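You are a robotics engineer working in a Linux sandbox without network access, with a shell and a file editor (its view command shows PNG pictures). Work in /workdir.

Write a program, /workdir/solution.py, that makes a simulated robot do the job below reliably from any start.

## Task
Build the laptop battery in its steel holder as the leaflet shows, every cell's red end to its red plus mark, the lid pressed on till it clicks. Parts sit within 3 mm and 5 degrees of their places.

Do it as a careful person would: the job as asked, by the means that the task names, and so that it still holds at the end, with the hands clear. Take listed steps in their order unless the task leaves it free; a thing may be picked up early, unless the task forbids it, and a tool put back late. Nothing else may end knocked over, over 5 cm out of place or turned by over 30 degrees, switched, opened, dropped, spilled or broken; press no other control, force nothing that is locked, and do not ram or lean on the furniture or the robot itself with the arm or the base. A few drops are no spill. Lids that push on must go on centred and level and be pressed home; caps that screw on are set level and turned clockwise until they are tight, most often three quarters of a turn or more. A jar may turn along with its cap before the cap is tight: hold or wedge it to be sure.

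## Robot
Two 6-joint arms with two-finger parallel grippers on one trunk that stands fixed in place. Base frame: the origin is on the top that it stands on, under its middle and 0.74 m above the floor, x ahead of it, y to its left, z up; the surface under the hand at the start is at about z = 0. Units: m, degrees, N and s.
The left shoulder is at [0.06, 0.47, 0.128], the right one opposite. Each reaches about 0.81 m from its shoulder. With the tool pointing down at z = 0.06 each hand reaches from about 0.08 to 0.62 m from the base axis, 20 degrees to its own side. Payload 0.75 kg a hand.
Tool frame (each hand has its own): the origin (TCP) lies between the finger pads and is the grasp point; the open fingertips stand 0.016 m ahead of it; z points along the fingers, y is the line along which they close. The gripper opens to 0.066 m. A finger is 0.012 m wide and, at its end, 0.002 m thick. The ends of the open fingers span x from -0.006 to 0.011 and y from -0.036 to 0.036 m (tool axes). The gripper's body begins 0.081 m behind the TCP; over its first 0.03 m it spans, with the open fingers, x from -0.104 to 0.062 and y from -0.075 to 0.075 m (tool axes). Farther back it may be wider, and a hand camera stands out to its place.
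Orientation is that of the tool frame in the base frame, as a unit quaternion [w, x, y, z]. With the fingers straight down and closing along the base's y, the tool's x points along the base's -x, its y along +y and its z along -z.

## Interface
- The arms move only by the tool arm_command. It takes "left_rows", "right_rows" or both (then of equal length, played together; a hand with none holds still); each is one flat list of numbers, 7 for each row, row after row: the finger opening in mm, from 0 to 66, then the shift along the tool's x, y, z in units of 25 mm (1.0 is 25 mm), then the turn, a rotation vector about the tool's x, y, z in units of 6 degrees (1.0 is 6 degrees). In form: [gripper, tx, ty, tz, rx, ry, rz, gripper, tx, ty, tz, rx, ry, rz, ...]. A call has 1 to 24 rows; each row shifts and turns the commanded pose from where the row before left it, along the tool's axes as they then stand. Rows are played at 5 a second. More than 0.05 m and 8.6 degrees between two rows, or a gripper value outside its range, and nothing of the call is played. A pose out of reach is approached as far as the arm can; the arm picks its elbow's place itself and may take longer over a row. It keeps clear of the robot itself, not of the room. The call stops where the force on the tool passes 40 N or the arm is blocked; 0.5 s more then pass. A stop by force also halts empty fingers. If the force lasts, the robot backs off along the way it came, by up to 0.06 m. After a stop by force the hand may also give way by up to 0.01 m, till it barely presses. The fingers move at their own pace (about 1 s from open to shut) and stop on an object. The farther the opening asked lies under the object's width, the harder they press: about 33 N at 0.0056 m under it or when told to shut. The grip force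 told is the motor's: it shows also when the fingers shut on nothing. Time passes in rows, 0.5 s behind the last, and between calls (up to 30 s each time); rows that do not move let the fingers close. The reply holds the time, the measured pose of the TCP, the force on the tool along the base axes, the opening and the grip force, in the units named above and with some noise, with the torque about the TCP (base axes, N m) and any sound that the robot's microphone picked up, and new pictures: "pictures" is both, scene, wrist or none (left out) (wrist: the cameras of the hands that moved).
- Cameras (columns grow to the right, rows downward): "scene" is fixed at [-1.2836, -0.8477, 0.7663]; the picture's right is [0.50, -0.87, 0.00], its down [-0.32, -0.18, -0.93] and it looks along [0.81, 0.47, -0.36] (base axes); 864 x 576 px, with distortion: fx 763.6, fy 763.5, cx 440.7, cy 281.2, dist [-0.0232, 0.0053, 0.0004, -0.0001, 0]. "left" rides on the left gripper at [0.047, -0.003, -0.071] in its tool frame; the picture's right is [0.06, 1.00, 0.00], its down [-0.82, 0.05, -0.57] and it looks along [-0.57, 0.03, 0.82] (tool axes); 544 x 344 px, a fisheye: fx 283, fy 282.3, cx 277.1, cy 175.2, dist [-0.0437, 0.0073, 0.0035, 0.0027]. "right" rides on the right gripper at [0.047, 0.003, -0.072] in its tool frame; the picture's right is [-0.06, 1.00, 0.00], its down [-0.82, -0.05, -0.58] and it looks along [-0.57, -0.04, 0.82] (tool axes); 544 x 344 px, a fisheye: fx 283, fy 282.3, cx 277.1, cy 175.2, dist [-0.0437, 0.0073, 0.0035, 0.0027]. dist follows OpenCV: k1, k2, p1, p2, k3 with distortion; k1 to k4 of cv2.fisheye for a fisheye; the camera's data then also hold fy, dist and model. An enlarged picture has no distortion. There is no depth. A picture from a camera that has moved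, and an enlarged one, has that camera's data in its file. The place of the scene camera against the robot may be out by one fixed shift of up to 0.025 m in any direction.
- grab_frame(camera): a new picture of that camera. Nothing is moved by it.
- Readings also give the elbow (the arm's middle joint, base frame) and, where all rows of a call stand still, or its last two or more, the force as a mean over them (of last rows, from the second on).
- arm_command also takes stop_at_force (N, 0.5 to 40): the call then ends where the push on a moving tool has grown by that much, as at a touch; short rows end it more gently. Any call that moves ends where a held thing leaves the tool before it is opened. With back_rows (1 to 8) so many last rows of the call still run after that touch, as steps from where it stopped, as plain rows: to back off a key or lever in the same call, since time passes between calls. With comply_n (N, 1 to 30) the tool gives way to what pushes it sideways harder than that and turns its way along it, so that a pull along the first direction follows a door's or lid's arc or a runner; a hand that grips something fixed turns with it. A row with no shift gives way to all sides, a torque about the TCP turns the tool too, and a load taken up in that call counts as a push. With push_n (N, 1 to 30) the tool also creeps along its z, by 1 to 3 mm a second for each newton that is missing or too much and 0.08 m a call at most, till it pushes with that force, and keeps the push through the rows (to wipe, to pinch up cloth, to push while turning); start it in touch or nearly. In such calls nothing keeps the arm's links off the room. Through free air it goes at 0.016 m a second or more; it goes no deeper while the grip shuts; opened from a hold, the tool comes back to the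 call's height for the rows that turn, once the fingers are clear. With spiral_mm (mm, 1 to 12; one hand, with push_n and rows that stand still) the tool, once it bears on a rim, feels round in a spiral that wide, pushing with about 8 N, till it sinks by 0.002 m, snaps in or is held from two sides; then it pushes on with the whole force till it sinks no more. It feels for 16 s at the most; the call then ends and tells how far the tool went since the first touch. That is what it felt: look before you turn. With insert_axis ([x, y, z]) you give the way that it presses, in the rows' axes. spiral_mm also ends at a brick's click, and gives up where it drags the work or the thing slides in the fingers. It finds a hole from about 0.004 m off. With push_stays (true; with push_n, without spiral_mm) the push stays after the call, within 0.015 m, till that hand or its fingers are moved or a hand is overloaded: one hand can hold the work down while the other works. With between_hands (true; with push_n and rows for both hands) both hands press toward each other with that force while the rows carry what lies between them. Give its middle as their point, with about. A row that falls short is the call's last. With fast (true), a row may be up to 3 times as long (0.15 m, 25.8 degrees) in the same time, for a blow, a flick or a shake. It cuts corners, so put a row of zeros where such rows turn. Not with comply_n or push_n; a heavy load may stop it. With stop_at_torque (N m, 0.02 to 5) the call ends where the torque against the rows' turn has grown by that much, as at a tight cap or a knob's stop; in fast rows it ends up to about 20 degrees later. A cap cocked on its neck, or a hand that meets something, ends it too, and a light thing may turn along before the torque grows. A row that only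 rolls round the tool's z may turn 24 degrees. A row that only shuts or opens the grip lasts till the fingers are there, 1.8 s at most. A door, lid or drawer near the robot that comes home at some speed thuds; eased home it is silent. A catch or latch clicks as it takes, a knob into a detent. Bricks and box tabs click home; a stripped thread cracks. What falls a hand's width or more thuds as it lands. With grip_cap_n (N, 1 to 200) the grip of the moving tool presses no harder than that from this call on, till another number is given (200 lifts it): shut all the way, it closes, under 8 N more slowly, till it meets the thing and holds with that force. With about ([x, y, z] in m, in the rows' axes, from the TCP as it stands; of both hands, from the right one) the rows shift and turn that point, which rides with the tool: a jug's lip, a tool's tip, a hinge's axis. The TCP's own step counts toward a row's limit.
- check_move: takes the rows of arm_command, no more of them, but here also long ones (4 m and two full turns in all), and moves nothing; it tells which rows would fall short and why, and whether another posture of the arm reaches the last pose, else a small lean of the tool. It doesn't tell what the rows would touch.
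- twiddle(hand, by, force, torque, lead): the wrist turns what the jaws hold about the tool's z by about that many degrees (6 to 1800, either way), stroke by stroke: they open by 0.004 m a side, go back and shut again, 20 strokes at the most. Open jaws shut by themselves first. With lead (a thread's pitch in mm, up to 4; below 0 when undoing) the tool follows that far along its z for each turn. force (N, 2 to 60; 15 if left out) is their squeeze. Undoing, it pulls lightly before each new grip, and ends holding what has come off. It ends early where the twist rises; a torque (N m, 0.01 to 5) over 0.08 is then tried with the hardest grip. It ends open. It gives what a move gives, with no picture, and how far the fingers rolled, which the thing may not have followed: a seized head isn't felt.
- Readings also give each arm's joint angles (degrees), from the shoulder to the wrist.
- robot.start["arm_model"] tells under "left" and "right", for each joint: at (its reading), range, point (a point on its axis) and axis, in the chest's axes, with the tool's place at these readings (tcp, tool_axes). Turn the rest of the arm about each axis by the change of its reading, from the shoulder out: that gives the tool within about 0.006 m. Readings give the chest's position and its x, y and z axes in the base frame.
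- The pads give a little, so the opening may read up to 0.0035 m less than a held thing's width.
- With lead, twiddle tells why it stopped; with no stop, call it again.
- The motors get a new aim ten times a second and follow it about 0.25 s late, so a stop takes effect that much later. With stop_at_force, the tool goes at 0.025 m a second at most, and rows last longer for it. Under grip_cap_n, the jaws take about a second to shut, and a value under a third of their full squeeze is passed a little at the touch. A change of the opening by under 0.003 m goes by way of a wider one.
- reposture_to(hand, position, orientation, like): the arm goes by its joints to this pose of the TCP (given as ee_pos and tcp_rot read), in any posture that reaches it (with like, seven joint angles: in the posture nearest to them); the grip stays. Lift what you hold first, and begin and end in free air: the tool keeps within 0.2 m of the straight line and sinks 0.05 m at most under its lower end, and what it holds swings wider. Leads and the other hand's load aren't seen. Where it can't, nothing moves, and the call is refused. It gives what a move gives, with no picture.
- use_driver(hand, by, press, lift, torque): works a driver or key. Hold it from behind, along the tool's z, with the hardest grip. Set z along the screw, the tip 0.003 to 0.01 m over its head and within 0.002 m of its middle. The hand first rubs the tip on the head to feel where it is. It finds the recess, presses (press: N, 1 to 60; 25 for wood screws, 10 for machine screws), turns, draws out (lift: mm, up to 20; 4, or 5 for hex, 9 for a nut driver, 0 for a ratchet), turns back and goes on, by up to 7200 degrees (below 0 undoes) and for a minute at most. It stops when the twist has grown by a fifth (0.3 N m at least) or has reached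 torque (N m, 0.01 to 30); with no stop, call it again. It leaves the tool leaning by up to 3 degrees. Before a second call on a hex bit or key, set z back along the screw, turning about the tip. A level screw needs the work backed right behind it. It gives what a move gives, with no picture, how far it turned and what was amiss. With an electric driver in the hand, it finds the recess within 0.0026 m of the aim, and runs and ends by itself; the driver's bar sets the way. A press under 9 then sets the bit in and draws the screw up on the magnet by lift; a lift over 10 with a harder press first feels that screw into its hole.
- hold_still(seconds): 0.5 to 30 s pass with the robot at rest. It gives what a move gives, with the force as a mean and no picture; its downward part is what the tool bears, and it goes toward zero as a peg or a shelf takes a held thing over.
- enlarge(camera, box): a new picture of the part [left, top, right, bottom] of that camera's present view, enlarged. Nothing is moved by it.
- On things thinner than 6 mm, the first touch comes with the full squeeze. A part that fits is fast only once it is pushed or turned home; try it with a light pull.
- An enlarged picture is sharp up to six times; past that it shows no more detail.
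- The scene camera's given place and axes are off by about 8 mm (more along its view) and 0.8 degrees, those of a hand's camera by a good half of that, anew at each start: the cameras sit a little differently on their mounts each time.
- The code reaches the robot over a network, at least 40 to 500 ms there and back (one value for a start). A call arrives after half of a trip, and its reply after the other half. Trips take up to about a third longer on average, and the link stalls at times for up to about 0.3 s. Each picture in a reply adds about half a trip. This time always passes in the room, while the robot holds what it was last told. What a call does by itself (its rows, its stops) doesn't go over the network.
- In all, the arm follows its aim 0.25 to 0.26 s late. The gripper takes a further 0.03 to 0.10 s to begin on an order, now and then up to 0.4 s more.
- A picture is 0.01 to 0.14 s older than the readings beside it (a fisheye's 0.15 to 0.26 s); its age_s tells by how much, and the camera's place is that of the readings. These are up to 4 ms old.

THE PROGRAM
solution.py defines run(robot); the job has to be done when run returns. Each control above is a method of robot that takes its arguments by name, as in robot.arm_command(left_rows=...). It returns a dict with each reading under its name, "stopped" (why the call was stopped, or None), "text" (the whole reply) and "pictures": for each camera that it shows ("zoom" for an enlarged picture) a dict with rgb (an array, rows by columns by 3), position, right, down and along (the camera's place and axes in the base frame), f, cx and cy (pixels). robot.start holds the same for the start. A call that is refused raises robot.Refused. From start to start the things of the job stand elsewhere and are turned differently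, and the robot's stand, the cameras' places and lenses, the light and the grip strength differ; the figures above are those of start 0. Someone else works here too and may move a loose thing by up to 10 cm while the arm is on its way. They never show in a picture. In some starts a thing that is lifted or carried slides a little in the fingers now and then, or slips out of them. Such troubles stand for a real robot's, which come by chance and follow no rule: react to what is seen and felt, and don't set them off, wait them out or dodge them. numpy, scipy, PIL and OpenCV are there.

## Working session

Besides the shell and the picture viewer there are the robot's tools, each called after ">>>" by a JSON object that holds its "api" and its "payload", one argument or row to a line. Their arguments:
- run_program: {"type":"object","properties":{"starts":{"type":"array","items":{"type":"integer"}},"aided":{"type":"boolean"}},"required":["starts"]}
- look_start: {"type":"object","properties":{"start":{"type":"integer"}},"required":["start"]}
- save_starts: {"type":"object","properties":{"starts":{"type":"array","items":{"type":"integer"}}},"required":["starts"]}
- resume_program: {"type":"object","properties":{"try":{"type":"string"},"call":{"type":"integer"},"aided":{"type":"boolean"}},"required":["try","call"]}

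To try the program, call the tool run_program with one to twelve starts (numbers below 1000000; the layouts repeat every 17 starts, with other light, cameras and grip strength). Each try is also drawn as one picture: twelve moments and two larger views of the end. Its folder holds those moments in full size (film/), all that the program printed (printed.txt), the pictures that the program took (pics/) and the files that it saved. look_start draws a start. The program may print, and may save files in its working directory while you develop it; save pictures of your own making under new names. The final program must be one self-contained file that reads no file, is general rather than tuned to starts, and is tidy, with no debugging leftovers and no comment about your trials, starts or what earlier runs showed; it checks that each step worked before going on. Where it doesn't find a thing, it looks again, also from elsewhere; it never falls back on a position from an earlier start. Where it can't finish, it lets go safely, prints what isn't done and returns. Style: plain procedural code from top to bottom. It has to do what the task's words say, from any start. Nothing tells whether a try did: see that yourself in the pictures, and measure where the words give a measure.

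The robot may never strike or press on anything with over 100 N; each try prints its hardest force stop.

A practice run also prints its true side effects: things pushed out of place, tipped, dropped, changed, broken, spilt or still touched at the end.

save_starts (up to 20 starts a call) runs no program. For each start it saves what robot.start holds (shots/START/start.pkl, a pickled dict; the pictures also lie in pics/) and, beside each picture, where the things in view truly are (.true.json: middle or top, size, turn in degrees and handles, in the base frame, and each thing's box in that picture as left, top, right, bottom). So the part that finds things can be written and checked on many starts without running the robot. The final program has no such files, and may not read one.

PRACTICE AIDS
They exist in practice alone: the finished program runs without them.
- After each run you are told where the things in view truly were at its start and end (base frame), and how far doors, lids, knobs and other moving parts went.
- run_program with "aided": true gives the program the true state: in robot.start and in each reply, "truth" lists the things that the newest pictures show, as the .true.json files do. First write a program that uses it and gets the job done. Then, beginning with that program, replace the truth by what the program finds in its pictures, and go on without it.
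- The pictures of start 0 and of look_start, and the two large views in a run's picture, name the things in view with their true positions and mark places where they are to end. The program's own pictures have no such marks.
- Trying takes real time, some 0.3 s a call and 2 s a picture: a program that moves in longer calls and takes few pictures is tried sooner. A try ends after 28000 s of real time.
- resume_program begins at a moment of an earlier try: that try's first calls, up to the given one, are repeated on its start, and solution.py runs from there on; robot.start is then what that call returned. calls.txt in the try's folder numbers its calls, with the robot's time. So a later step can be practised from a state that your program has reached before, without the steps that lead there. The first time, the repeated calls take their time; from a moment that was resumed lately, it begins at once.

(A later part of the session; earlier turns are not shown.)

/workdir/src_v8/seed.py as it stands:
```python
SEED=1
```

```bash
cd /workdir/src; cat e_task.py
```

```text
# ---------------------------------------------------------------- taking a part

# For each kind: the hand's pose on it; the width held; the openings to take it and to let it go; the height over its
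# seat at which it enters; the push that shows that it has landed; the width of the enlargements; how far behind the
# seat the hand stands to look at it; how it may move in the fingers and lie in its seat (a doubt and a search for each).
GRIPS = {"shell": {"hand": pose(z=3), "width": 55.3, "open": 66, "free": 66, "mouth": 8, "force": 6.5, "zoom": 0, "backs": (67, 20),
                   "slip": ((3, 0.2, 1.5, 1, 4, 1), (8, 0, 0, 0, 8, 0)), "play": ((2, 2, 2, 3, 2, 1), (3, 3, 4, 0, 0, 0))},
         "plate": {"hand": pose(z=10.5, yaw=90), "width": 3.6, "open": 16, "free": 30, "mouth": 10, "force": 3, "zoom": 190, "backs": (15, 35),
                   "slip": ((0.2, 3, 1, 2, 0.7, 0.7), (0, 9, 0, 0, 0, 0)), "play": ((0.5, 2, 2, 8, 4, 1), (2, 3, 5, 16, 0, 0))},
         "board": {"hand": pose(0, 2.4, 11.2), "width": 6.4, "open": 18, "free": 22, "mouth": 10, "force": 3.5, "zoom": 190, "backs": (45, 10),
                   "slip": ((3, 0.2, 1, 1, 0.05, 1), (8, 0, 0, 0, 0, 0)), "play": ((2, 1, 2, 4, 1, 1), (3, 2, 4, 0, 0, 0))},
         "cell": {"hand": pose(z=-4.5), "width": 18, "open": 25, "free": 21.5, "mouth": 0, "force": 6, "zoom": 190, "backs": (45, 10),
                  "slip": ((3, 0.2, 1.5, 0.01, 4, 1), (8, 0, 0, 0, 8, 0)), "play": ((0.02, 1, 4, 0.01, 8, 1), (0, 2, 7, 0, 12, 0))},
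         "lid": {"hand": pose(z=3.5), "width": 59, "open": 66, "free": 66, "mouth": 8, "force": 3, "zoom": 0, "backs": (67, 20),
                 "slip": ((3, 0.2, 1.5, 1, 4, 1), (20, 0, 0, 0, 8, 0)), "play": ((2, 2, 2, 3, 2, 1), (3, 3, 4, 0, 0, 0))},
         "fallen_plate": {"width": 17, "free": 48}, "fallen_board": {"width": 16, "free": 32}}


def facing(arm, frame):
    """No turn or a half turn, whichever makes a hand lined up with the frame look away from its shoulder."""
    return pose(yaw=180 * (frame[1, 0] * arm["sign"] > 0))


def usual_grip(arm, name):
    """The hand's pose on the part, turned so that it suits the arm at the holder."""
    holder = arm["things"]["holder"]
    return GRIPS[kind(name)]["hand"] @ (pose(yaw=180 * (holder[0, 1] < 0)) if kind(name) == "plate" else facing(arm, holder))


def choose_grip(arm, name):
    """The hand's pose on the part and the roll about the part's x that keeps the hand clear of the robot; None if none does."""
    grip, things = usual_grip(arm, name), arm["things"]
    by_shoulder = from_shoulder(arm, things[name]) < 200
    if kind(name) != "cell" and not by_shoulder:
        return grip, 0
    away = outward(arm, things[name][:3, 3]) if by_shoulder else unit(things[name][:3, 3] * (1, 1, 0))
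    for lean in (0, 7, 14, 20) if kind(name) == "cell" else (0,):
        roll = -lean * np.sign(away @ things[name][:3, 1])
        part, shallower = pose(*-6 * away) @ things[name] @ pose(roll=roll), pose(z=lean / 7) @ grip
        if in_reach(arm, route(arm, part @ pose(z=35) @ shallower) + [part @ shallower]):
            return shallower, roll
    return None


def draw_nearer(arm, name):
    """Draws a part, or the rack that it is in, a little away from the arm's foot."""
    things = arm["things"]
    if from_shoulder(arm, things[name]) > 200:
        raise RuntimeError(f"{name} is out of reach")
    middle, way = things[name][:3, 3], outward(arm, things[name][:3, 3])
    axis = things[name][:3, int(kind(name) == "cell")]
    spot = middle + 75 * axis * np.sign(axis @ way) + (0, 0, {"cell": -9, "lid": 14}.get(kind(name), 2))
    if name in RACKED and "rack" in things:
        spot = moved(things["rack"], (-68, 0, 5))
    drag(arm, spot, way, np.clip(172 - from_shoulder(arm, things[name]), 20, 32))


def roll_free(arm, name):
    """Rolls a cell that lies against something a little toward the open table."""
    things = arm["things"]
    middle, across = things[name][:3, 3], level(things[name])[:3, 1]
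    away = things["holder"][:3, 3] - middle
    for other in {"holder", "lid", "rack"} & set(things):
        if 0 < norm(gap_to(things, other, middle)) < 22:
            away = gap_to(things, other, middle)
    way = across * np.sign(across @ away)
    drag(arm, middle - 2 * way + (0, 0, 9), way, 18)


def holds(arm):
    return max(arm["width"] - 2.4, 0.25) < 1000 * reading(arm, "opening") < arm["width"] + 1.5


def shut_on(arm, name, grasp):
    """Shuts the fingers on the part, which has that pose in the hand's frame; tells whether they hold it."""
    set_opening(arm, 0, grip_cap_n=200)
    arm.update(held=name, grasp=grasp, width=GRIPS[kind(name)]["width"])
    return holds(arm)


def draw_out(arm):
    """Slides a long part out from under the arm's foot, just above the table."""
    hand = hand_pose(arm)
    for shift in range(0, 100, 5):
        shoulder = moved(inv(hand @ pose(shift)), arm["shoulder"])
        if norm(np.maximum(np.abs(shoulder[:2]) - (109, 30), 0)) > 125:
            break
    if shift:
        go(arm, hand @ pose(6, 0, 14, pitch=-3), hand @ pose(shift + 3, 0, 14, pitch=-3), stride=8)


def pick(arm, name, grip, roll):
    spec, things = GRIPS[kind(name)], arm["things"]
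    group = [other for other in RACKED if "rack" in things and other in things and is_near(things[other], things["rack"] @ RACKED[other], 10)]
    group = ["rack"] + group if name in group else [name]
    tilt = 0.4 if things[name][2, 2] > 0.9995 else 4
    tilts = (0.01 if kind(name) == "cell" else tilt, tilt)
    arm["opening"] = max(spec["open"], 45)
    travel(arm, things[name] @ pose(roll=roll) @ pose(z=55) @ grip)
    search = (40 if spec["width"] > 50 else 15, 15, 0, 0, 0, 6)
    if measure(look(arm), things, group, (8, 8, 3, *tilts, 4), search, least=0.25) < (0.25 if "rack" in group else 0.4):
        raise RuntimeError(f"{name} is not where it was seen")
    go(arm, things[name] @ pose(roll=roll) @ pose(z=24) @ grip)
    view = look(arm, spec["zoom"] and 210, things[name][:3, 3])
    if measure(view, things, group, (2, 2, 2, *tilts, 1), (3, 3, 0, 0, 0, 0)) < (0.8 if spec["width"] > 50 else 0.55):
        raise RuntimeError(f"{name} is not where it was seen")
    if name == "board":
        measure(view, things, [name], (2, 1, 0.5, 1, 0.1, 1), (5, 0, 0, 0, 0, 0))
    on_holder = is_near(things[name], seat_of(arm, name), 15)
    arm["opening"] = min(spec["open"], spec["free"]) if on_holder else spec["open"]
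    part = things[name] @ pose(roll=roll)
    height = glide(arm, part @ grip, part[:3, 2], force=4)
    ease(arm, 1.5)
    if kind(name) == "cell" and height + grip[2, 3] > 0.5 and not on_holder:
        rise(arm, 25)
        roll_free(arm, name)
        raise RuntimeError(f"the fingers do not get round {name}")
    if on_holder:
        set_opening(arm, 0, grip_cap_n=3)
    if not shut_on(arm, name, inv(grip) @ pose(z=-height)):
        raise RuntimeError(f"{name} was not gripped")
    if spec["width"] > 50:
        draw_out(arm)
    arm["homes"].setdefault(name, level(hand_pose(arm) @ arm["grasp"], part[2, 3]))
    rise(arm, 15)


def arm_for(arms, name):
    """The arm that holds the part or is nearest to it; if neither knows where it is, they look for it."""
    for arm in list(arms):
        if not any(name in other["things"] for other in arms):
            make_room(arms, arm)
            take_stock(arm)
    seeing = [arm for arm in arms if name in arm["things"]]
    if not seeing:
        raise RuntimeError(f"{name} was not found")
    make_room(arms, max(seeing, key=lambda arm: (arm["held"] == name, arm["things"][name][1, 3] * arm["sign"] + 150 * (arm is arms[0]))))
    return arms[0]


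def make_room(arms, arm):
    """Parks the other arm, and puts this one first in the list."""
    arms.sort(key=lambda other: other is not arm)
    park(arms[1])


# ---------------------------------------------------------------- building a part in

def off_seat(arm, name):
    return to_twist(inv(seat_of(arm, name)) @ arm["things"][name])


def over_seat(arm, height):
    """The hand's pose with the held part that high over its seat; in the front row the finger must land on the wall."""
    ahead = 1.0 if SEATS[arm["held"]][1, 3] == FRONT_ROW else 0.0
    return seat_of(arm, arm["held"]) @ pose(0, -ahead, height) @ inv(arm["grasp"])


def look_at_held(arm, zoom=True):
    """Corrects how the held part lies in the fingers, and gives the view."""
    name = arm["held"]
    view = look(arm, zoom and GRIPS[kind(name)]["zoom"], moved(hand_pose(arm), (-15, 0, -5)))
    held = {name: view["hand"] @ arm["grasp"]}
    shadow = [(inv(arm["eye"]), [box((-5, 40), (-20, 20), (12, 13), "hidden")])] * (kind(name) == "plate")
    measure(dict(view, others=view["others"] + shadow), held, [name], *GRIPS[kind(name)]["slip"], least=0.2)
    arm["things"][name], arm["grasp"] = held[name], inv(view["hand"]) @ held[name]
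    if not holds(arm):
        raise RuntimeError(f"{name} has slipped out of the fingers")
    return view


def bring(arm):
    """Carries the held part to its seat, and follows the holder if it has been moved.

    A wide part hides the holder, so the camera looks from beside it; that only tells whether it still stands there.
    """
    wide, followed = GRIPS[kind(arm["held"])]["width"] > 50, False
    for _ in range(3):
        holder, shell = arm["things"]["holder"], arm["shell"]
        beside = pose(70 if holder[0, 3] < 180 else -70, 75 * arm["sign"]) if wide else np.eye(4)
        travel(arm, beside @ over_seat(arm, 48))
        if see_holder(arm, look_at_held(arm, zoom=False), 14):
            if wide and not followed and is_near(holder, arm["things"]["holder"], 5):
                arm["things"]["holder"], arm["shell"] = holder, shell
            return
        arm["things"]["holder"], followed = find_holder(arm)[0], True
    raise RuntimeError("the holder is not where it was seen")


def set_lid_on(arm, slack):
    """Lets the lid go just over the rim if it is centred but for the slack; held any longer, it would jolt the parts inside."""
    goal, down = over_seat(arm, 0), np.array([0, 0, -1.0])
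    for _ in range(3):
        glide(arm, goal, mouth=11, force=3, beyond=-11.5)
        for _ in range(16):
            x, y, height, _, _, yaw = to_twist(inv(goal) @ hand_pose(arm))
            if height < 9.7 and max(abs(x), abs(y) + abs(yaw)) < slack:
                print("lid", "release", round(x, 1), round(y, 1), round(yaw, 2), round(height, 1))
                set_opening(arm, GRIPS["lid"]["free"])
                return True
            if height < 8:
                break
            inch(arm, goal, down, 0.6, slack=0.6)
        slide(arm, -down, 5, 0.55)
    return False


def lower(arm, slack):
    """Lowers the held part into its seat; tells whether it went in, but for the slack."""
    name = arm["held"]
    spec = GRIPS[kind(name)]
    go(arm, over_seat(arm, 34 if kind(name) == "cell" else 27), stride=10)
    view = look_at_held(arm)
    if spec["width"] < 50:
        see_holder(arm, view)
    if name == "lid":
        return set_lid_on(arm, slack / 5)
    height = glide(arm, over_seat(arm, 0), mouth=spec["mouth"], force=spec["force"], beyond=3)
    if kind(name) != "cell":
        return height < slack
    look_at_held(arm)
    off = off_seat(arm, name)
    print(name, "held", off.round(1))
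    return off[2] < 8 + slack and abs(off[4]) < 12


def open_fingers(arm):
    """Opens the fingers round the held part; if they wedge between walls, it first takes the part a little higher."""
    opening = GRIPS[kind(arm["held"])]["free"]
    ease(arm, 1.5)
    if arm["held"] == "board":  # the rear finger has to clear the shell's wall
        set_opening(arm, arm["width"] + 2.5)
        slide(arm, np.array([0, 0, 1.0]), 1.5, 0.55)
    for _ in range(3):
        set_opening(arm, opening, grip_cap_n=200)
        if 1000 * reading(arm, "opening") > opening - 1.3:
            return
        set_opening(arm, 0)
        slide(arm, np.array([0, 0, 1.0]), 2, 0.55)
    set_opening(arm, opening)


def let_go(arm):
    open_fingers(arm)
    arm["held"] = None
    rise(arm, 25)


def inspect(arm, name):
    """Looks slantwise at the part's seat; if the part is there, notes how it lies and gives the view."""
    things, spec = arm["things"], GRIPS[kind(name)]
    arm["opening"], aside = 66, pose(y=65 * arm["sign"] * (kind(name) == "plate"))
    for back in spec["backs"]:
        things[name] = seat_of(arm, name)
        go(arm, aside @ level(things[name] @ usual_grip(arm, name), 58) @ pose(-back))
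        view = look(arm, spec["zoom"] and 220, things[name][:3, 3])
        see_holder(arm, view)
        things[name] = seat_of(arm, name)
        if measure(view, things, [name], *spec["play"]) > 0.45:
            return view
    del things[name]
    return None


def is_seated(arm, name):
    if name not in arm["things"]:
        raise RuntimeError(f"{name} is not in its seat")
    off, points = off_seat(arm, name), np.vstack([body["points"] for body in SHAPES[kind(name)]])
    raised = (moved(from_twist(off), points) - points)[:, 2].max()
    print(name, "seated", off.round(1), round(raised, 1))
    return raised < 3.3 and abs(off[4]) < {"cell": 2.5, "lid": 0.6}.get(kind(name), 90)


def put_back(arm):
    """Lays the held part down where it was first taken."""
    home = arm["homes"][arm["held"]] @ inv(arm["grasp"])
    travel(arm, pose(z=30) @ home)
    glide(arm, home, force=3)
    arm["things"].pop(arm["held"], None)
    let_go(arm)
```

```bash
cd /workdir/src; cat f_fallen.py g_job.py
```

```text
# ---------------------------------------------------------------- getting back a plate or the board that has fallen

# A fallen part's origin is at its middle, its x along it and its y toward its top edge. For each kind: its tint and
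# least score in a map; the rolls at which it may lie; its own frame in the fallen one; and the grips on it, each as the
# hand's x, the hand's yaw and the opening.
FALLEN = {"fallen_plate": {"tint": "pale", "least": 0.3, "rolls": (0, 45, -45), "own": pose(y=-8.5, roll=-90) @ pose(yaw=-90),
                           "grips": ((14, 0, 27), (-14, 0, 27), (0, 90, 48), (0, 0, 27))},
          "fallen_board": {"tint": "moss", "least": 0.02, "rolls": (0, 50, 90, 135, 180, 230, 310), "own": pose(y=-8, roll=-90) @ pose(yaw=180),
                           "grips": ((26, 0, 27), (-26, 0, 27), (47, 0, 27), (-47, 0, 27))}}


def ground(things, points):
    """The height of the table, or of the known things on it, at each point."""
    scene = [(pose(z=-1e5) @ place, SHAPES[kind(name)]) for name, place in things.items()]
    ways = unit(np.c_[points[:, :2], np.full(len(points), -1e5)])
    return np.maximum(1e5 + cast(scene, ways)[0] * ways[:, 2], 0)


def handy(arm, frame):
    """The frame or its half turn, whichever keeps the broad side of the hand from the mast and the shoulder."""
    return frame @ pose(yaw=180 * (frame[0, 0] < 2 * frame[1, 0] * arm["sign"]))


def examine(arm, name, spot):
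    """Looks closely for the fallen part, from both its sides; gives how plainly it shows, its pose and the views."""
    arm["opening"], views, tries = 66, [], []
    for side in (-22, 22):
        travel(arm, handy(arm, level(spot, 70)) @ pose(15, side))
        views.append(look(arm, 150 * (name == "fallen_plate"), spot[:3, 3]))
    for z, yaw, roll in corners((6, 20), (0, 180) if name == "fallen_board" else (0,), FALLEN[name]["rolls"]):
        model, start = [(pose(yaw=yaw, roll=roll), SHAPES[name])], level(spot, z)
        guess = scan(views[0], model, inv(views[0]["camera"]) @ start, (14, 12, 0, 0, 0, 6), 1.5)
        found = start @ from_twist(fit(views, model, lambda view, x: inv(view["camera"]) @ start @ from_twist(x), (12, 12, 6, 15, 10, 8),
                                       guess, (6, 4, 3, 2)))
        tries.append((np.mean([shown(view, model, inv(view["camera"]) @ found) for view in views]), found @ model[0][0]))
    return *max(tries, key=lambda found: found[0]), views


def is_reversed(views, plate):
    """Whether the plate's steel strip, which lies nearer to its top edge, is on the other side than the pose has it."""
    points, unlike = moved(plate, corners(range(-13, 14), (-3.5, 0, 3.5), (1.8 * np.sign(plate[2, 2]),))), np.zeros(3)
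    for view in views:
        picture = view["pictures"][-1]
        colours = np.log(sample(picture["rgb"], project(picture, moved(inv(view["camera"]), points)).reshape(-1, 3, 2)) + 8)
        change = gaussian_filter1d(colours - colours[:, 1:2], 2, axis=0)
        unlike += np.hypot(change.mean(2) / 3, change[..., 2] - change[..., 0]).mean(0)
    print("strip", unlike)
    return unlike[0] < unlike[2]


def find_fallen(arms, name):
    """The pose of the fallen part for the first arm of the list, which is the one that found it; None if neither does."""
    for arm in list(arms):
        make_room(arms, arm)
        view_holder(arm, 0)
        views = take_stock(arm)
        # The bright parts of these things would pass for a plate.
        bright = [other for other in ("holder", "shell", "lid") if other in arm["things"] and name == "fallen_plate"]
        for view in views:
            view["others"] += [(inv(view["camera"]) @ arm["things"][other], SHAPES[other]) for other in bright]
        for score, spot in match(views, SHAPES[name], 10, (FALLEN[name]["tint"],), (102, 130 * arm["sign"]), (153, 250), 3):
            if score > FALLEN[name]["least"] and norm(spot[:2, 3]) > 85 and from_shoulder(arm, spot) > 150:
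                score, spot, close = examine(arm, name, spot)
                print(name, score, to_twist(level(spot, spot[2, 3])).round(), spot[2, :3])
                if score > 0.6:
                    return spot @ pose(yaw=180 * (name == "fallen_plate" and is_reversed(close, spot)))
    return None


def grab(arm, name, spot, others, misses):
    """Lifts the fallen part with the grip that the other things hinder least, or a worse one after misses, if it can."""
    grips = []
    for x, yaw, opening in FALLEN[name]["grips"]:
        hand = handy(arm, put_at(level(spot), moved(spot, (x, 0, 0))) @ pose(yaw=yaw))
        under = ground(others, moved(hand, corners((-5, 0, 5), np.outer((-1, 1), opening / 2 + np.array([-3, 0, 3])).ravel(), (0,))))
        grips.append((max(under.max() - hand[2, 3], 0) // 1.5, hand, opening))
    _, hand, arm["opening"] = sorted(grips, key=lambda grip: grip[0])[misses % len(grips)]
    travel(arm, pose(z=30) @ hand)
    glide(arm, hand, force=2.5, beyond=4.5)
    ease(arm, -1.5)
    grasp = inv(hand_pose(arm)) @ spot
    if not shut_on(arm, name, put_at(grasp, grasp[:3, 3] * (1, 0, 1))):
        arm["width"] = 1000 * reading(arm, "opening") + 0.9
        alone = ground(others, moved(hand_pose(arm), corners((-7, 0, 7), range(-9, 10), (0,)))).max() < hand_pose(arm)[2, 3] + 3
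        if arm["width"] < 1.2 or not (alone or arm["width"] > 12 or abs(spot[2, 1]) > 0.5 and arm["width"] < 4.5):
            let_go(arm)
            return
    rise(arm, 20)


def lay_flat(arm, others):
    """Lays the held part down on the clearest place of the table, tilted so that it falls on a face."""
    spots = [np.array(spot) for spot in corners(range(5, 230, 10), np.arange(0, 230, 20) * arm["sign"], (0,)) if norm(spot) > 190]
    spot = max(spots, key=lambda spot: min(norm(gap_to(others, name, spot + (0, y, 0))) for name in others for y in (-45, 0, 45)))
    along, normal = arm["grasp"][:3, 0], arm["grasp"][:3, 2] * np.sign(arm["grasp"][2, 2])
    roll = np.clip(np.degrees(np.arcsin(np.cross(normal, (0, 0, 1)) @ along)), -30, 30)
    hand = pose(yaw=-90 * arm["sign"]) @ from_twist(np.r_[0, 0, 0, roll * along])
    arm["homes"][arm["held"]] = put_at(hand @ arm["grasp"], spot + (0, 0, 6 + abs(roll) / 3))
    put_back(arm)


def lean_in(arm, goal):
    """Leans the hand in over the holder, and gives the holder's pose as the arm sees it from there."""
    travel(arm, upright_at_hub(arm, goal))
    go(arm, goal)
    seen = {name: arm["things"][name] for name in ("holder", "shell")}
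    measure(look(arm), seen, list(seen), (6, 6, 6, 1, 1, 1), (12, 12, 12, 0, 0, 0))
    return seen["holder"]


def hand_over(arms, name):
    """Holds the fallen part out, for the other hand to take by its top edge; the board's top edge is told by its width."""
    giver, taker = arms
    for _ in range(2):
        make_room(arms, taker)
        view_holder(taker, 0)
        make_room(arms, giver)
        offer = pose(np.clip(taker["things"]["holder"][0, 3], 150, 190), 0, 180, -90 * giver["sign"], -49)
        holder = lean_in(giver, offer @ pose(yaw=-90 * np.sign(giver["grasp"][1, 1])))
        held = inv(holder) @ hand_pose(giver) @ giver["grasp"]
        part, given_at = held @ FALLEN[giver["held"]]["own"], inv(giver["grasp"])[0, 3]
        part = part @ pose(yaw=180 * (kind(name) == "plate" and part[0, 0] < 0))
        aside = -np.sign(given_at) * max(21 - abs(given_at), 0) * held[:3, 0]
        grip = pose(*aside @ part[:3, :3]) @ usual_grip(taker, name)
        arms.reverse()
        taker["opening"] = 22
        # Square to each other, the two hands would touch.
        aim = min((part @ grip @ pose(roll=roll) for roll in (-8, 8)), key=lambda hand: hand[2, 2])
        goal = lean_in(taker, taker["things"]["holder"] @ aim @ pose(z=35)) @ aim
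        height = glide(taker, goal, goal[:3, 2], force=3)
        ease(taker)
        with suppress(RuntimeError):  # the part may leave the giver's fingers by itself
            set_opening(taker, 0)
        if 1000 * reading(taker, "opening") > GRIPS[kind(name)]["width"] - 2.4:
            set_opening(giver, 26)
            giver["held"], taker["things"][name] = None, goal @ inv(grip)
            shut_on(taker, name, inv(grip) @ pose(z=-height))
            park(giver)
            return
        set_opening(taker, 22)
        giver["grasp"] = giver["grasp"] @ pose(yaw=180 * (name == "board"))
        park(taker)
    raise RuntimeError(f"{name} was not passed on")


def retrieve(arms, name):
    """Finds a plate or the board that has slipped out of the fingers; one that does not stand is brought upright into a hand."""
    fallen, misses = "fallen_" + kind(name), 0
    for _ in range(7):
        for arm in [arm for arm in arms if arm["held"]]:
            make_room(arms, arm)
            lay_flat(arm, arm["others"])
        spot = find_fallen(arms, fallen)
        arm = arms[0]
        for other in arms:
            other["things"] = {key: place for key, place in other["things"].items() if key not in (name, fallen)}
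        if spot is None:
            travel(arm, seat_of(arm, name) @ pose(z=48) @ usual_grip(arm, name))
            inspect(arm, name)
            return
        if name == "board" and spot[2, 1] > 0.75:
            arm["things"][name] = put_at(level(spot @ FALLEN[fallen]["own"]), moved(spot, (0, 5, 2.4))) @ pose(0, -2.4, -13)
            return
        arm["others"] = arm["things"]
        grab(arm, fallen, spot, arm["things"], misses)
        misses = 0 if arm["held"] else misses + 1
        if arm["held"] and arm["width"] == GRIPS[fallen]["width"] and abs(spot[2, 2]) > 0.95 and abs(arm["grasp"][0, 3]) > 10:
            hand_over(arms, name)
            return
    raise RuntimeError(f"{name} has fallen and could not be taken up")


# ---------------------------------------------------------------- setting parts upright and closing the lid

PLATES = ("plate 1", "plate 2")
LEAN = 0.8  # how far the top of an upright plate may seem to be from over its slot


def lean_of(arm, view, name):
    """How far the bright top of a plate is from over its slot, along the holder's x; zero if the view does not show it well."""
    picture, frame = view["pictures"][0], inv(view["camera"]) @ seat_of(arm, name)
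    xs, width = np.arange(-8, 8, 0.1), 38
    points = moved(frame, corners(xs, range(-16, 17), (16.45,)))
    pixels = project(picture, points)
    free = (in_picture(picture, pixels) & (cast(view["others"], unit(points))[1] == "")).reshape(len(xs), -1).all(0)
    if free.sum() < 6 or abs(inv(frame)[0, 3]) > 105:
        return 0.0
    whiteness = np.median(sample(picture["rgb"], pixels.reshape(len(xs), -1, 2)).min(2)[:, free], 1)
    rise = gaussian_filter1d(whiteness, 2, order=1)
    lean = xs[np.argmax(rise[:-width] - rise[width:]) + width // 2]
    print(name, "lean", lean)
    return lean


def straighten(arms, name):
    """Pushes a leaning plate upright with the edge of one finger, between the rows of cells; tells whether it had to."""
    for count in range(5):
        arm = arms[0]
        turn = facing(arm, arm["things"]["holder"])
        lean = lean_of(arm, view_holder(arm, SEATS[name][0, 3] + 20 * turn[0, 0], 220, SEATS[name][:3, 3]), name)
        if abs(lean) < LEAN:
            return count > 0
        side, seat = np.sign(lean), seat_of(arm, name)
        start = seat @ pose(17 * side, 34.5, 13.5) @ turn
        if from_shoulder(arm, start) > 570:
            make_room(arms, arms[1])
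            continue
        go(arm, pose(z=22) @ start)
        glide(arm, start, force=3)
        ease(arm)
        for _ in range(30):
            gap = side * moved(inv(seat), hand_pose(arm)[:3, 3])[0] - 7.5
            if gap < 3.5:
                view = look(arm)
                if gap < -1.5 or see_holder(arm, view) and side * lean_of(arm, view, name) < 0.5:
                    break
            inch(arm, start, -side * seat[:3, 0], 1.5 if gap > 4.5 else 0.6)
        go(arm, seat @ pose(24 * side, 34.5, 17) @ turn, stride=4)
        rise(arm, 20)
    raise RuntimeError(f"{name} does not stay upright")


def board_lean(arm):
    """How many degrees the board leans to the rear, from where its connector is against the shell's wall."""
    view = view_holder(arm, 0, 100, (0, 22, 28))
    things = dict(arm["things"], board=seat_of(arm, "board") @ pose(y=0.8))
    if measure(view, things, ["board"], (2, 1, 0.01, 0.01, 0.01, 0.3), (3, 0, 0, 0, 0, 0)) < SHOWN:
        raise RuntimeError("the board is not in its slot")
    return ((inv(things["shell"]) @ things["board"])[1, 3] - 19.59) / 0.155


def right_board(arms):
    """Tips a leaning board toward the cells with one finger, which levers its foot to the back of the slot, and eases it back."""
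    arm = arms[0]
    for count in range(8):
        lean = board_lean(arm)
        print("board", "lean", lean)
        if lean < 1.2 + count / 4:
            return
        shell = arm["things"]["shell"]
        glide(arm, shell @ pose(0, -2.5, 16) @ facing(arm, shell), force=3)
        ease(arm, 3)
        slide(arm, -shell[:3, 1], 9 + moved(inv(arm["things"]["holder"]), hand_pose(arm)[:3, 3])[1])
        print("board", "pushed", moved(inv(arm["things"]["holder"]), hand_pose(arm)[:3, 3]).round(1))
        go(arm, pose(*16 * shell[:3, 1] + (0, 0, 2)) @ hand_pose(arm), stride=0.35)
        rise(arm, 20)
    raise RuntimeError("the board does not stay upright")


def set_upright(arms):
    """Sets the board and the plates upright, till one round finds nothing to do."""
    for _ in range(4):
        right_board(arms)
        if not any([straighten(arms, name) for name in PLATES]):
            return
    raise RuntimeError("the plates do not stay upright")


def press_lid(arms):
    """Presses on the lid with the shut fingers till it snaps; the push leans so that the soft arm does not drag it."""
    arm = arms[0]
    for x in (0, 45, -45):
        arm["opening"] = 0
        spot = seat_of(arm, "lid") @ pose(x, 0, 15) @ facing(arm, arm["things"]["holder"])
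        travel(arm, pose(z=25) @ spot)
        glide(arm, spot, force=2.5, beyond=4)
        way = unit((0, 0, -1) - 0.5 * outward(arm, spot[:3, 3]))
        snapped = any(press(arm, way, force) for force in (10, 19, 24, 30))
        for force in (8, 1):
            press(arm, way, force)
        slide(arm, -way, 3)
        rise(arm, 20)
        if snapped:
            inspect(arm, "lid")
            if not is_seated(arm, "lid"):
                raise RuntimeError("the lid does not sit level")
            return
    raise RuntimeError("the lid has not clicked")


# ---------------------------------------------------------------- the job

def shift_holder(arms):
    """Pushes the holder a little if it stands too near the mast, or too far aside for an arm; tells whether it had to."""
    first, built = arms[0]["things"]["holder"], arms[0]["built"]
    turn, leeway = pose(yaw=180 * (first[0, 1] < 0)), 14 * bool(built)
    for count in range(8):
        holder = arms[0]["things"]["holder"] @ turn
        mast = inv(holder)[:3, 3]
        far = [arm["sign"] for arm in arms for name in SEATS if name in arm["things"] and name not in built
               and from_shoulder(arm, seat_of(arms[0], name)) > 574 + leeway]
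        if np.hypot(max(abs(mast[0]) - PITCH, 0), mast[1]) < 114 - leeway:
            end = 1 if bearing((inv(first @ turn) @ holder)[:, 0]) < mast[0] / 5 else -1
            push = pose(105 * end, -58, 0, 90)
            if not built and norm(push[:3, 3] - mast) < 95:  # no room at the front edge: from inside the rear corner
                push = pose(100 * end, 18, 12, 90)
        elif far:
            push = pose(135 * far[0], 0, 0, 90 + 90 * far[0])
        else:
            return count > 0
        if not is_near(first, holder, 42):
            break
        if arms[0]["held"]:
            put_back(arms[0])
        make_room(arms, max(arms, key=lambda arm: arm["sign"] * (holder @ push)[1, 3]))
        view_holder(arms[0], 0)
        push = arms[0]["things"]["holder"] @ turn @ push
        drag(arms[0], push[:3, 3], push[:3, 0], 18)
        view_holder(arms[0], 0)
        print("pushed holder", to_twist(arms[0]["things"]["holder"]).round())
    raise RuntimeError("the holder stands out of reach")


def build_in(arms, name):
    """Fetches the part and sets it into its seat; gives the view that shows it there."""
    if name in RACKED and any(name in arm["homes"] for arm in arms) and not any(arm["held"] == name for arm in arms):
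        retrieve(arms, name)
    for _ in range(6):
        shift_holder(arms)
        arm = arm_for(arms, name)
        if not arm["held"]:
            grip = choose_grip(arm, name)
            if not grip:
                draw_nearer(arm, name)
                take_stock(arm)
                continue
            on_holder = is_near(arm["things"][name], seat_of(arm, name), 60)
            if GRIPS[kind(name)]["width"] > 50 and not on_holder:
                view_holder(arm, -67 * facing(arm, arm["things"]["holder"])[0, 0])
            pick(arm, name, *grip)
            if name == "lid" and on_holder:
                put_back(arm)
                set_upright(arms)
                continue
        bring(arm)
        if shift_holder(arms):
            continue
        # A part that has slid down in the fingers lands early, so the slack grows from try to try.
        for slack in (2.4, 3, 3.6, 4.2, 4.8, 5.4):
            if lower(arm, slack):
                break
            ease(arm)
            rise(arm, 30)
        else:
            raise RuntimeError(f"{name} does not go in")
        let_go(arm)
        view = inspect(arm, name)
        if is_seated(arm, name):
            arm["built"].append(name)
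            return view
    raise RuntimeError(f"{name} does not sit in its seat")


def back_off(arm):
    """After a trouble: opens fingers that have lost their part, lifts the hand and forgets the loose things."""
    if arm["held"] and not holds(arm):
        set_opening(arm, GRIPS[kind(arm["held"])]["free"])
        arm["held"] = None
    if hand_pose(arm)[2, 3] < 50:
        rise(arm, 25)
    if not arm["held"]:
        arm["things"] = {name: place for name, place in arm["things"].items() if name in arm["built"] + ["holder"]}


def attempt(step, arms, *details):
    """Does a step of the job, and starts it again after a trouble."""
    for left in reversed(range(6)):
        try:
            return step(arms, *details)
        except (RuntimeError, arms[0]["robot"].Refused) as trouble:
            print("trouble", trouble)
            back_off(arms[0])
            if not left:
                raise


def get_ready(arms, arm):
    make_room(arms, arm)
    calibrate(arm)
    take_stock(arm)


def clear_away(arm):
    """Puts back what the hand still holds, and takes the hand out of the way."""
    if arm["held"]:
        put_back(arm)
    arm["opening"] = 66
    park(arm)


def run(robot):
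    built = []
    arms = [new_arm(robot, side, built) for side in ("left", "right")]
    try:
        for arm in arms:
            go(arm, pose(220, 330 * arm["sign"], 210), pose(220, 330 * arm["sign"], 200, -90 * arm["sign"]))
        for arm in list(arms):
            attempt(get_ready, arms, arm)
        for name in SEATS:
            if name == "lid":
                attempt(set_upright, arms)
            view = attempt(build_in, arms, name)
            for plate in [plate for plate in PLATES if plate in built and name != "lid" and abs(lean_of(arms[0], view, plate)) > LEAN]:
                attempt(straighten, arms, plate)
        attempt(press_lid, arms)
        print("The battery is built and its lid has clicked.")
    except (RuntimeError, robot.Refused) as trouble:
        print(f"Stopped, as {trouble}. Not done:", ", ".join([name for name in SEATS if name not in built] + ["pressing the lid on"]))
    for arm in arms:
        try:
            clear_away(arm)
        except (RuntimeError, robot.Refused) as trouble:
            print(f"The {arm['side']} hand is not clear: {trouble}")
```

```bash
cd /workdir/src; cat z_dev.py; cat seed.py e18.py e17.py; cat ev.sh rs.sh sm.py
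```

```text
# ---- development only ----
import pickle as _pickle, re as _re, time as _time, traceback as _tb
np.set_printoptions(precision=2,suppress=True,linewidth=200)
_D={'n':0}
def _say(*a):
    if 'txt' in _D: print(_D['n'],*a,file=_D['txt'],flush=True)
def _strip(x):
    if isinstance(x,dict): return {k:_strip(v) for k,v in x.items() if k not in('rgb','robot')}
    if isinstance(x,(list,tuple)): return type(x)(_strip(v) for v in x)
    return x
def _put(x): _pickle.dump(_strip(x),_D['log']); _D['log'].flush()
class _Rec:
    def __init__(s,robot):
        s._r=robot; s.start=robot.start; s.Refused=robot.Refused; _put(('start',{},robot.start))
    def __getattr__(s,n):
        f=getattr(s._r,n)
        def call(**k):
            _D['n']+=1
            if _D['n']>_D.get('max',2200): raise ValueError('too long')
            try: r=f(**k)
            except s.Refused as e:
                _say('REFUSED',n,e); raise
            for c,p in r.get('pictures',{}).items(): p['file']='%03d_%s.png'%(_D['n'],c)
            x=[l for l in r['text'].split('\n') if not _re.match('left_|right_|chest|time_s|right joints allow|left joints allow|stops so far',l)]
            if x and n not in('enlarge','grab_frame','check_move'): _say('TEXT',r['stopped'],' | '.join(x)[:400])
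            if 'truth' in r: _D['truth']=r['truth']
            _put((n,k,r)); return r
        return call
def _wrap(name,after,before=None):
    f=globals()[name]
    def g(*a,**k):
        b=before(*a,**k) if before else None; t=_time.process_time(); out=f(*a,**k); after(out,b,_time.process_time()-t,*a,**k); return out
    globals()[name]=g
def _m(out,b,t,view,things,names,doubt,*spans,riders=(),least=0):
    _put(('measure',dict(n=_D['n'],view=view,things=b,names=list(names),doubt=doubt,spans=spans,riders=list(riders),after=dict(things)),out))
    _say('measure',names[0],len(names),'%.2f'%out,to_twist(inv(b[names[0]])@things[names[0]]).round(1),'%.1fs'%t)
def _note():
    if 'job' in _D: _put(('note',_D['job'],None))
def _state(about):
    T=_D.get('truth',[]); sh=[x for x in T if 'holder' in x['name']]; w=str(about).split()[0] if about else ''
    if not sh: return ''
    S=pose(*1000*np.array(sh[0]['centre']),sh[0]['yaw']); out=[]
    for x in T:
        p=moved(inv(S),1000*np.array(x['centre']))
        if w in x['name'] and about in SEATS and norm(p[:2]-SEATS[about][:2,3])<14: out.append('(%.0f,%.0f,z%.0f,t%d)'%(*(p[:2]-SEATS[about][:2,3]),1000*x['centre'][2],x['tilt']))
    return ' '.join(out)
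def _near(name,p): return [((1000*np.array(x['centre'])).round().tolist(),x['yaw'],x['tilt']) for x in _D.get('truth',[]) if name[-5:] in x['name'] and norm(1000*np.array(x['centre'])-p[:3,3])<40]
def _all(tag): _say(tag,' '.join(n[:2]+_state(n) for n in SEATS))
_print=print
def print(*a,**k):
    if 'file' in k: _print(*a,**k)
    else: _say('PRINT',*[round(x,2) if isinstance(x,float) else x for x in a],'|',_state(a[0] if a and isinstance(a[0],str) else '')); _D.get('loud') and _print(*a)
_run=run
def run(robot):
    _D['log']=open('log.pkl','wb'); _D['txt']=open('dev.txt','w')
    _wrap('measure',_m,lambda view,things,*a,**k:dict(things))
    _wrap('match',lambda out,b,t,views,shape,h,tints,*a:(_put(('match',dict(views=views,args=(h,tints)+a),out)),_say('match',tints,[(round(float(s),2),int(p[0,3]),int(p[1,3]),int(bearing(p[:,0]))) for s,p in out],'%.1fs'%t)))
    _wrap('calibrate',lambda out,b,t,arm:(_say('calibrate',arm['errors'],to_twist(arm['eye']@inv(b)),to_twist(arm['things']['holder']),'%.1fs'%t),_put(('arm',arm,None))),lambda arm:arm['eye'])
    _wrap('slide',lambda out,b,t,arm,way,*a:_say('slide',_D['n']-b[0],'steps',(hand_pose(arm)-b[1])[:3,3].round(1),reading(arm,'contact_force')),lambda arm,*a:(_D['n'],hand_pose(arm)))
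    _wrap('new_arm',lambda out,*a:(_D.setdefault('job',[]).append(out),_put(('arm',out,None))))
    _wrap('drag',lambda *a:None,lambda arm,*a:_say('PRINT drag',*a))
    _wrap('press_lid',lambda *a:None,lambda *a:_all('before press'))
    _wrap('set_upright',lambda *a:_all('upright'))
    _wrap('glide',lambda out,b,t,arm,goal,*a,**k:(_put(('glide',dict(arm=arm,goal=goal,n0=b,n=_D['n']),out)),_say('glide',_D['n']-b,'steps h=%.1f'%out,to_twist(inv(goal)@hand_pose(arm)).round(1),reading(arm,'contact_force'))),lambda *a,**k:_D['n'])
    _wrap('set_opening',lambda out,b,t,arm,*a,**k:_say('opening',a,1000*reading(arm,'opening'),reading(arm,'grip_force')))
    _wrap('pick',lambda *a,**k:None,lambda arm,name,g,roll:_say('== pick',name,arm['side'],'roll',roll,'d=%d'%from_shoulder(arm,arm['things'][name]),'t=',arm['reply']['time_s']))
    _wrap('examine',lambda out,b,t,arm,name,spot:(_put(('note',dict(examine=name,spot=spot,out=out,truth=_D.get('truth'),arm=arm,n=_D['n']),None)),_say('TRUE',_near(name,out[1]),'%.0fs'%t)))
    _wrap('hand_over',lambda *a:None,lambda *a:_say('PRINT hand_over'))
    _wrap('lay_flat',lambda *a:None,lambda *a:_say('PRINT lay_flat'))
    _wrap('lean_in',lambda out,b,t,arm,goal:_say('PRINT lean_in',arm['side'],reading(arm,'joint angles')[4:],to_twist(inv(arm['things']['holder'])@out).round(1),(arm['things']['holder']@inv(out)@hand_pose(arm)-hand_pose(arm))[:3,3].round(1)))
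    _wrap('shut_on',lambda *a:None,lambda arm,*a:hand_pose(arm)[2,3]>100 and [look(x,200,hand_pose(x)[:3,3]) for x in _D['job']])
    for _n in ('choose_grip','pick','bring','park','lower','inspect','straighten','right_board','back_off','take_stock','press_lid','retrieve','hand_over','grab','lay_flat'): _wrap(_n,lambda *a,**k:_note(),lambda *a,**k:_note())
    try: _run(_Rec(robot))
    except Exception: _say(_tb.format_exc()); _print('CRASH')
    _all('END')
SEED=45; DROPS=['shell','lid','shell','lid','cell 2','cell 5']
_D['max']=2100
def _drop(arm,name,rng):
    u=rng.random(); goals=route(arm,over_seat(arm,48))
    rows=rows_through(arm,goals); k=rng.integers(1,len(rows))
    play(arm,rows[:k])
    _say('PRINT induced drop',name,k,len(rows),hand_pose(arm)[:3,3]); set_opening(arm,min(66,arm['width']+12)); arm['held']=None
    raise RuntimeError('induced')
_job_run=_run
def _run(robot):
    global bring, lower
    rng=np.random.default_rng(SEED+int(1e7*robot.start['left_ee_pos'][0])+int(robot.start['pictures']['left']['rgb'].sum()))
    todo={rng.choice(DROPS)}; skew={rng.choice(['plate 1','plate 2','',''])}; old=bring; oldl=lower
    def bring(arm):
        if arm['held'] in todo: todo.remove(arm['held']); _drop(arm,arm['held'],rng)
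        old(arm)
    def lower(arm,slack):
        if arm['held'] in skew:
            skew.clear(); go(arm,over_seat(arm,27)); y=rng.choice([-4,4]); _say('PRINT induced skew',y)
            glide(arm,over_seat(arm,0)@pose(y),mouth=10,force=3); return True
        return oldl(arm,slack)
    _job_run(robot)
_job_run=_run
def _run(robot):
    global build_in
    old=build_in
    def build_in(arms,name):
        if name=='board': raise ValueError('enough')
        return old(arms,name)
    if len(robot.start.get('pictures',{}))<2: robot.start=robot.arm_command(left_rows=[66,0,0,0,0,0,0]*2,right_rows=[66,0,0,0,0,0,0]*2,pictures='wrist')
    _job_run(robot)
for d in ../runs/0$1_start${2:-*}; do echo == $d; grep "PRINT\|REFUSED\|== pick\|Error" $d/dev.txt | grep -v "${4:- lean \|held\|drag}" | sed 's/PRINT //; s/\.0\b//g; s/  */ /g' | cut -c1-110 | head -${3:-60}; done
for d in ../runs/0$1_start${2:-*}; do echo == $d; grep "PRINT\|TRUE\|Error\|REFUSED\|END\|File\|opening (0" $d/dev.txt | grep -v "TRUE \[\]\|fallen_..... 0\.[0-3]\|shell seated" | sed 's/PRINT //; s/\.0\b//g; s/  */ /g' | cut -c1-120 | head -${3:-40}; done
import sys,glob,re
for d in sorted(glob.glob('/workdir/runs/%03d_*'%int(sys.argv[1])),key=lambda d:int(d.split('start')[1])):
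    L=open(d+'/dev.txt').read().split('\n'); out=[]; last=None; part=''; picks={}
    for l in L:
        m=re.match(r'(\d+) == pick (.*) (left|right)',l)
        if m: part=m[2]; picks[part]=picks.get(part,0)+1
        m=re.match(r'(\d+) PRINT (trouble|Stopped|The \w+ hand) (.*) \|',l)
        if m:
            if m[3]==last: out[-1]+='*'
            else: out.append('%s[%s]%s'%(m[1],part,m[3][:38]))
            last=m[3]
        if 'Traceback' in l: out.append('CRASH')
    def tl(tag):
        x=[l for l in L if re.match(r'\d+ '+tag,l)]
        return ''.join(re.findall(r'(?:pl|bo)\([^)]*,t(\d+)\)',x[-1]) and [t+',' for t in re.findall(r'(?:pl|bo)\([^)]*,t(\d+)\)',x[-1])]) if x else '-'
    ok=any('lid has clicked' in l for l in L)
    print(d.split('start')[1],'DONE' if ok else 'FAIL','tilts',tl('upright'),tl('before press'),tl('END'),'repicks',{k:v for k,v in picks.items() if v>1},'|','; '.join(out))
```

```bash
cd /workdir/src; python3 -W ignore sm.py 45; sh ev.sh 45 72 40
```

```text
71 DONE tilts 0,0,0, 0,0,1, 0,0,2, repicks {'shell': 2, 'cell 2': 3, 'cell 3': 3, 'cell 5': 2} | 77[shell]stopped in row 8 (right hand): the hel; 381[cell 2]cell 2 is not where it was seen; 421[cell 2]induced; 516[cell 3]stopped in row 19 (left hand): the hel; 586[cell 3]cell 3 is not in its seat
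72 FAIL tilts - -  repicks {} | 12[]the holder is not where it was seen; 35[]the left camera does not show its fing****
73 DONE tilts 0,0,0, 0,0,0, 0,0,1, repicks {'plate 2': 6, 'cell 4': 2, 'lid': 4} | 218[plate 2]plate 2 is not in its seat; 318[plate 2]plate 2 is not where it was seen***; 1649[lid]induced
75 DONE tilts 0,0,0, 0,0,0, 0,0,1, repicks {'shell': 2, 'plate 2': 2, 'cell 5': 2} | 80[shell]induced; 262[plate 2]plate 2 is not in its seat
76 FAIL tilts - -  repicks {'shell': 4} | 79[shell]induced; 103[shell]shell was not gripped; 128[shell]shell was not found; 164[shell]shell was not gripped; 189[shell]shell was not found; 226[shell]shell was not gripped
77 FAIL tilts - -  repicks {'plate 1': 6} | 137[plate 1]stopped in row 3 (left hand): the held; 256[plate 1]plate 1 was not gripped**; 579[plate 1]plate 1 is not where it was seen; 690[plate 1]plate 1 was not gripped
78 DONE tilts 0,0,0, 0,0,0, 0,0,1, repicks {'plate 1': 2, 'plate 2': 2, 'cell 5': 2} | 156[plate 1]plate 1 is not in its seat; 818[cell 5]induced
79 DONE tilts 0,0,0, 0,0,0, 0,0,1, repicks {'shell': 3, 'plate 1': 2, 'cell 3': 2, 'cell 5': 2} | 76[shell]stopped in row 8 (right hand): the hel; 115[shell]stopped in row 7 (right hand): the hel; 735[cell 5]induced
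80 DONE tilts 0,0,0, 0,0,1, 0,0,2, repicks {'shell': 3, 'plate 2': 2, 'cell 1': 2, 'cell 2': 2, 'cell 4': 2, 'cell 6': 2} | 80[shell]stopped in row 3 (right hand): the hel; 119[shell]stopped in row 12 (right hand): the he; 211[plate 1]stopped in row 7 (right hand): the hel; 596[cell 1]stopped in row 8 (left hand): the held
81 FAIL tilts - - 0,7, repicks {'cell 1': 28} | 734[cell 1]cell 1 does not sit in its seat***; CRASH
82 DONE tilts 0,0,0, 0,0,0, 0,0,1, repicks {'plate 2': 2, 'cell 2': 2, 'cell 4': 3} | 224[plate 2]plate 2 is not in its seat; 576[cell 2]induced
83 FAIL tilts 0,0,0, 0,0,7, 0,0,7, repicks {'plate 1': 2, 'cell 4': 2, 'cell 5': 2, 'cell 6': 2, 'lid': 2} | 161[plate 1]plate 1 is not in its seat; 743[cell 4]stopped in row 10 (left hand): the hel*; 1103[lid]stopped in row 7 (right hand): the hel; 1268[lid]the lid has not clicked*****
== ../runs/045_start72
12 trouble the holder is not where it was seen | 
35 trouble the left camera does not show its fingers | 
58 trouble the left camera does not show its fingers | 
81 trouble the left camera does not show its fingers | 
104 trouble the left camera does not show its fingers | 
127 trouble the left camera does not show its fingers | 
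127 Stopped, as the left camera does not show its fingers. Not done: shell, plate 1, plate 2, board, cell 1, c
```

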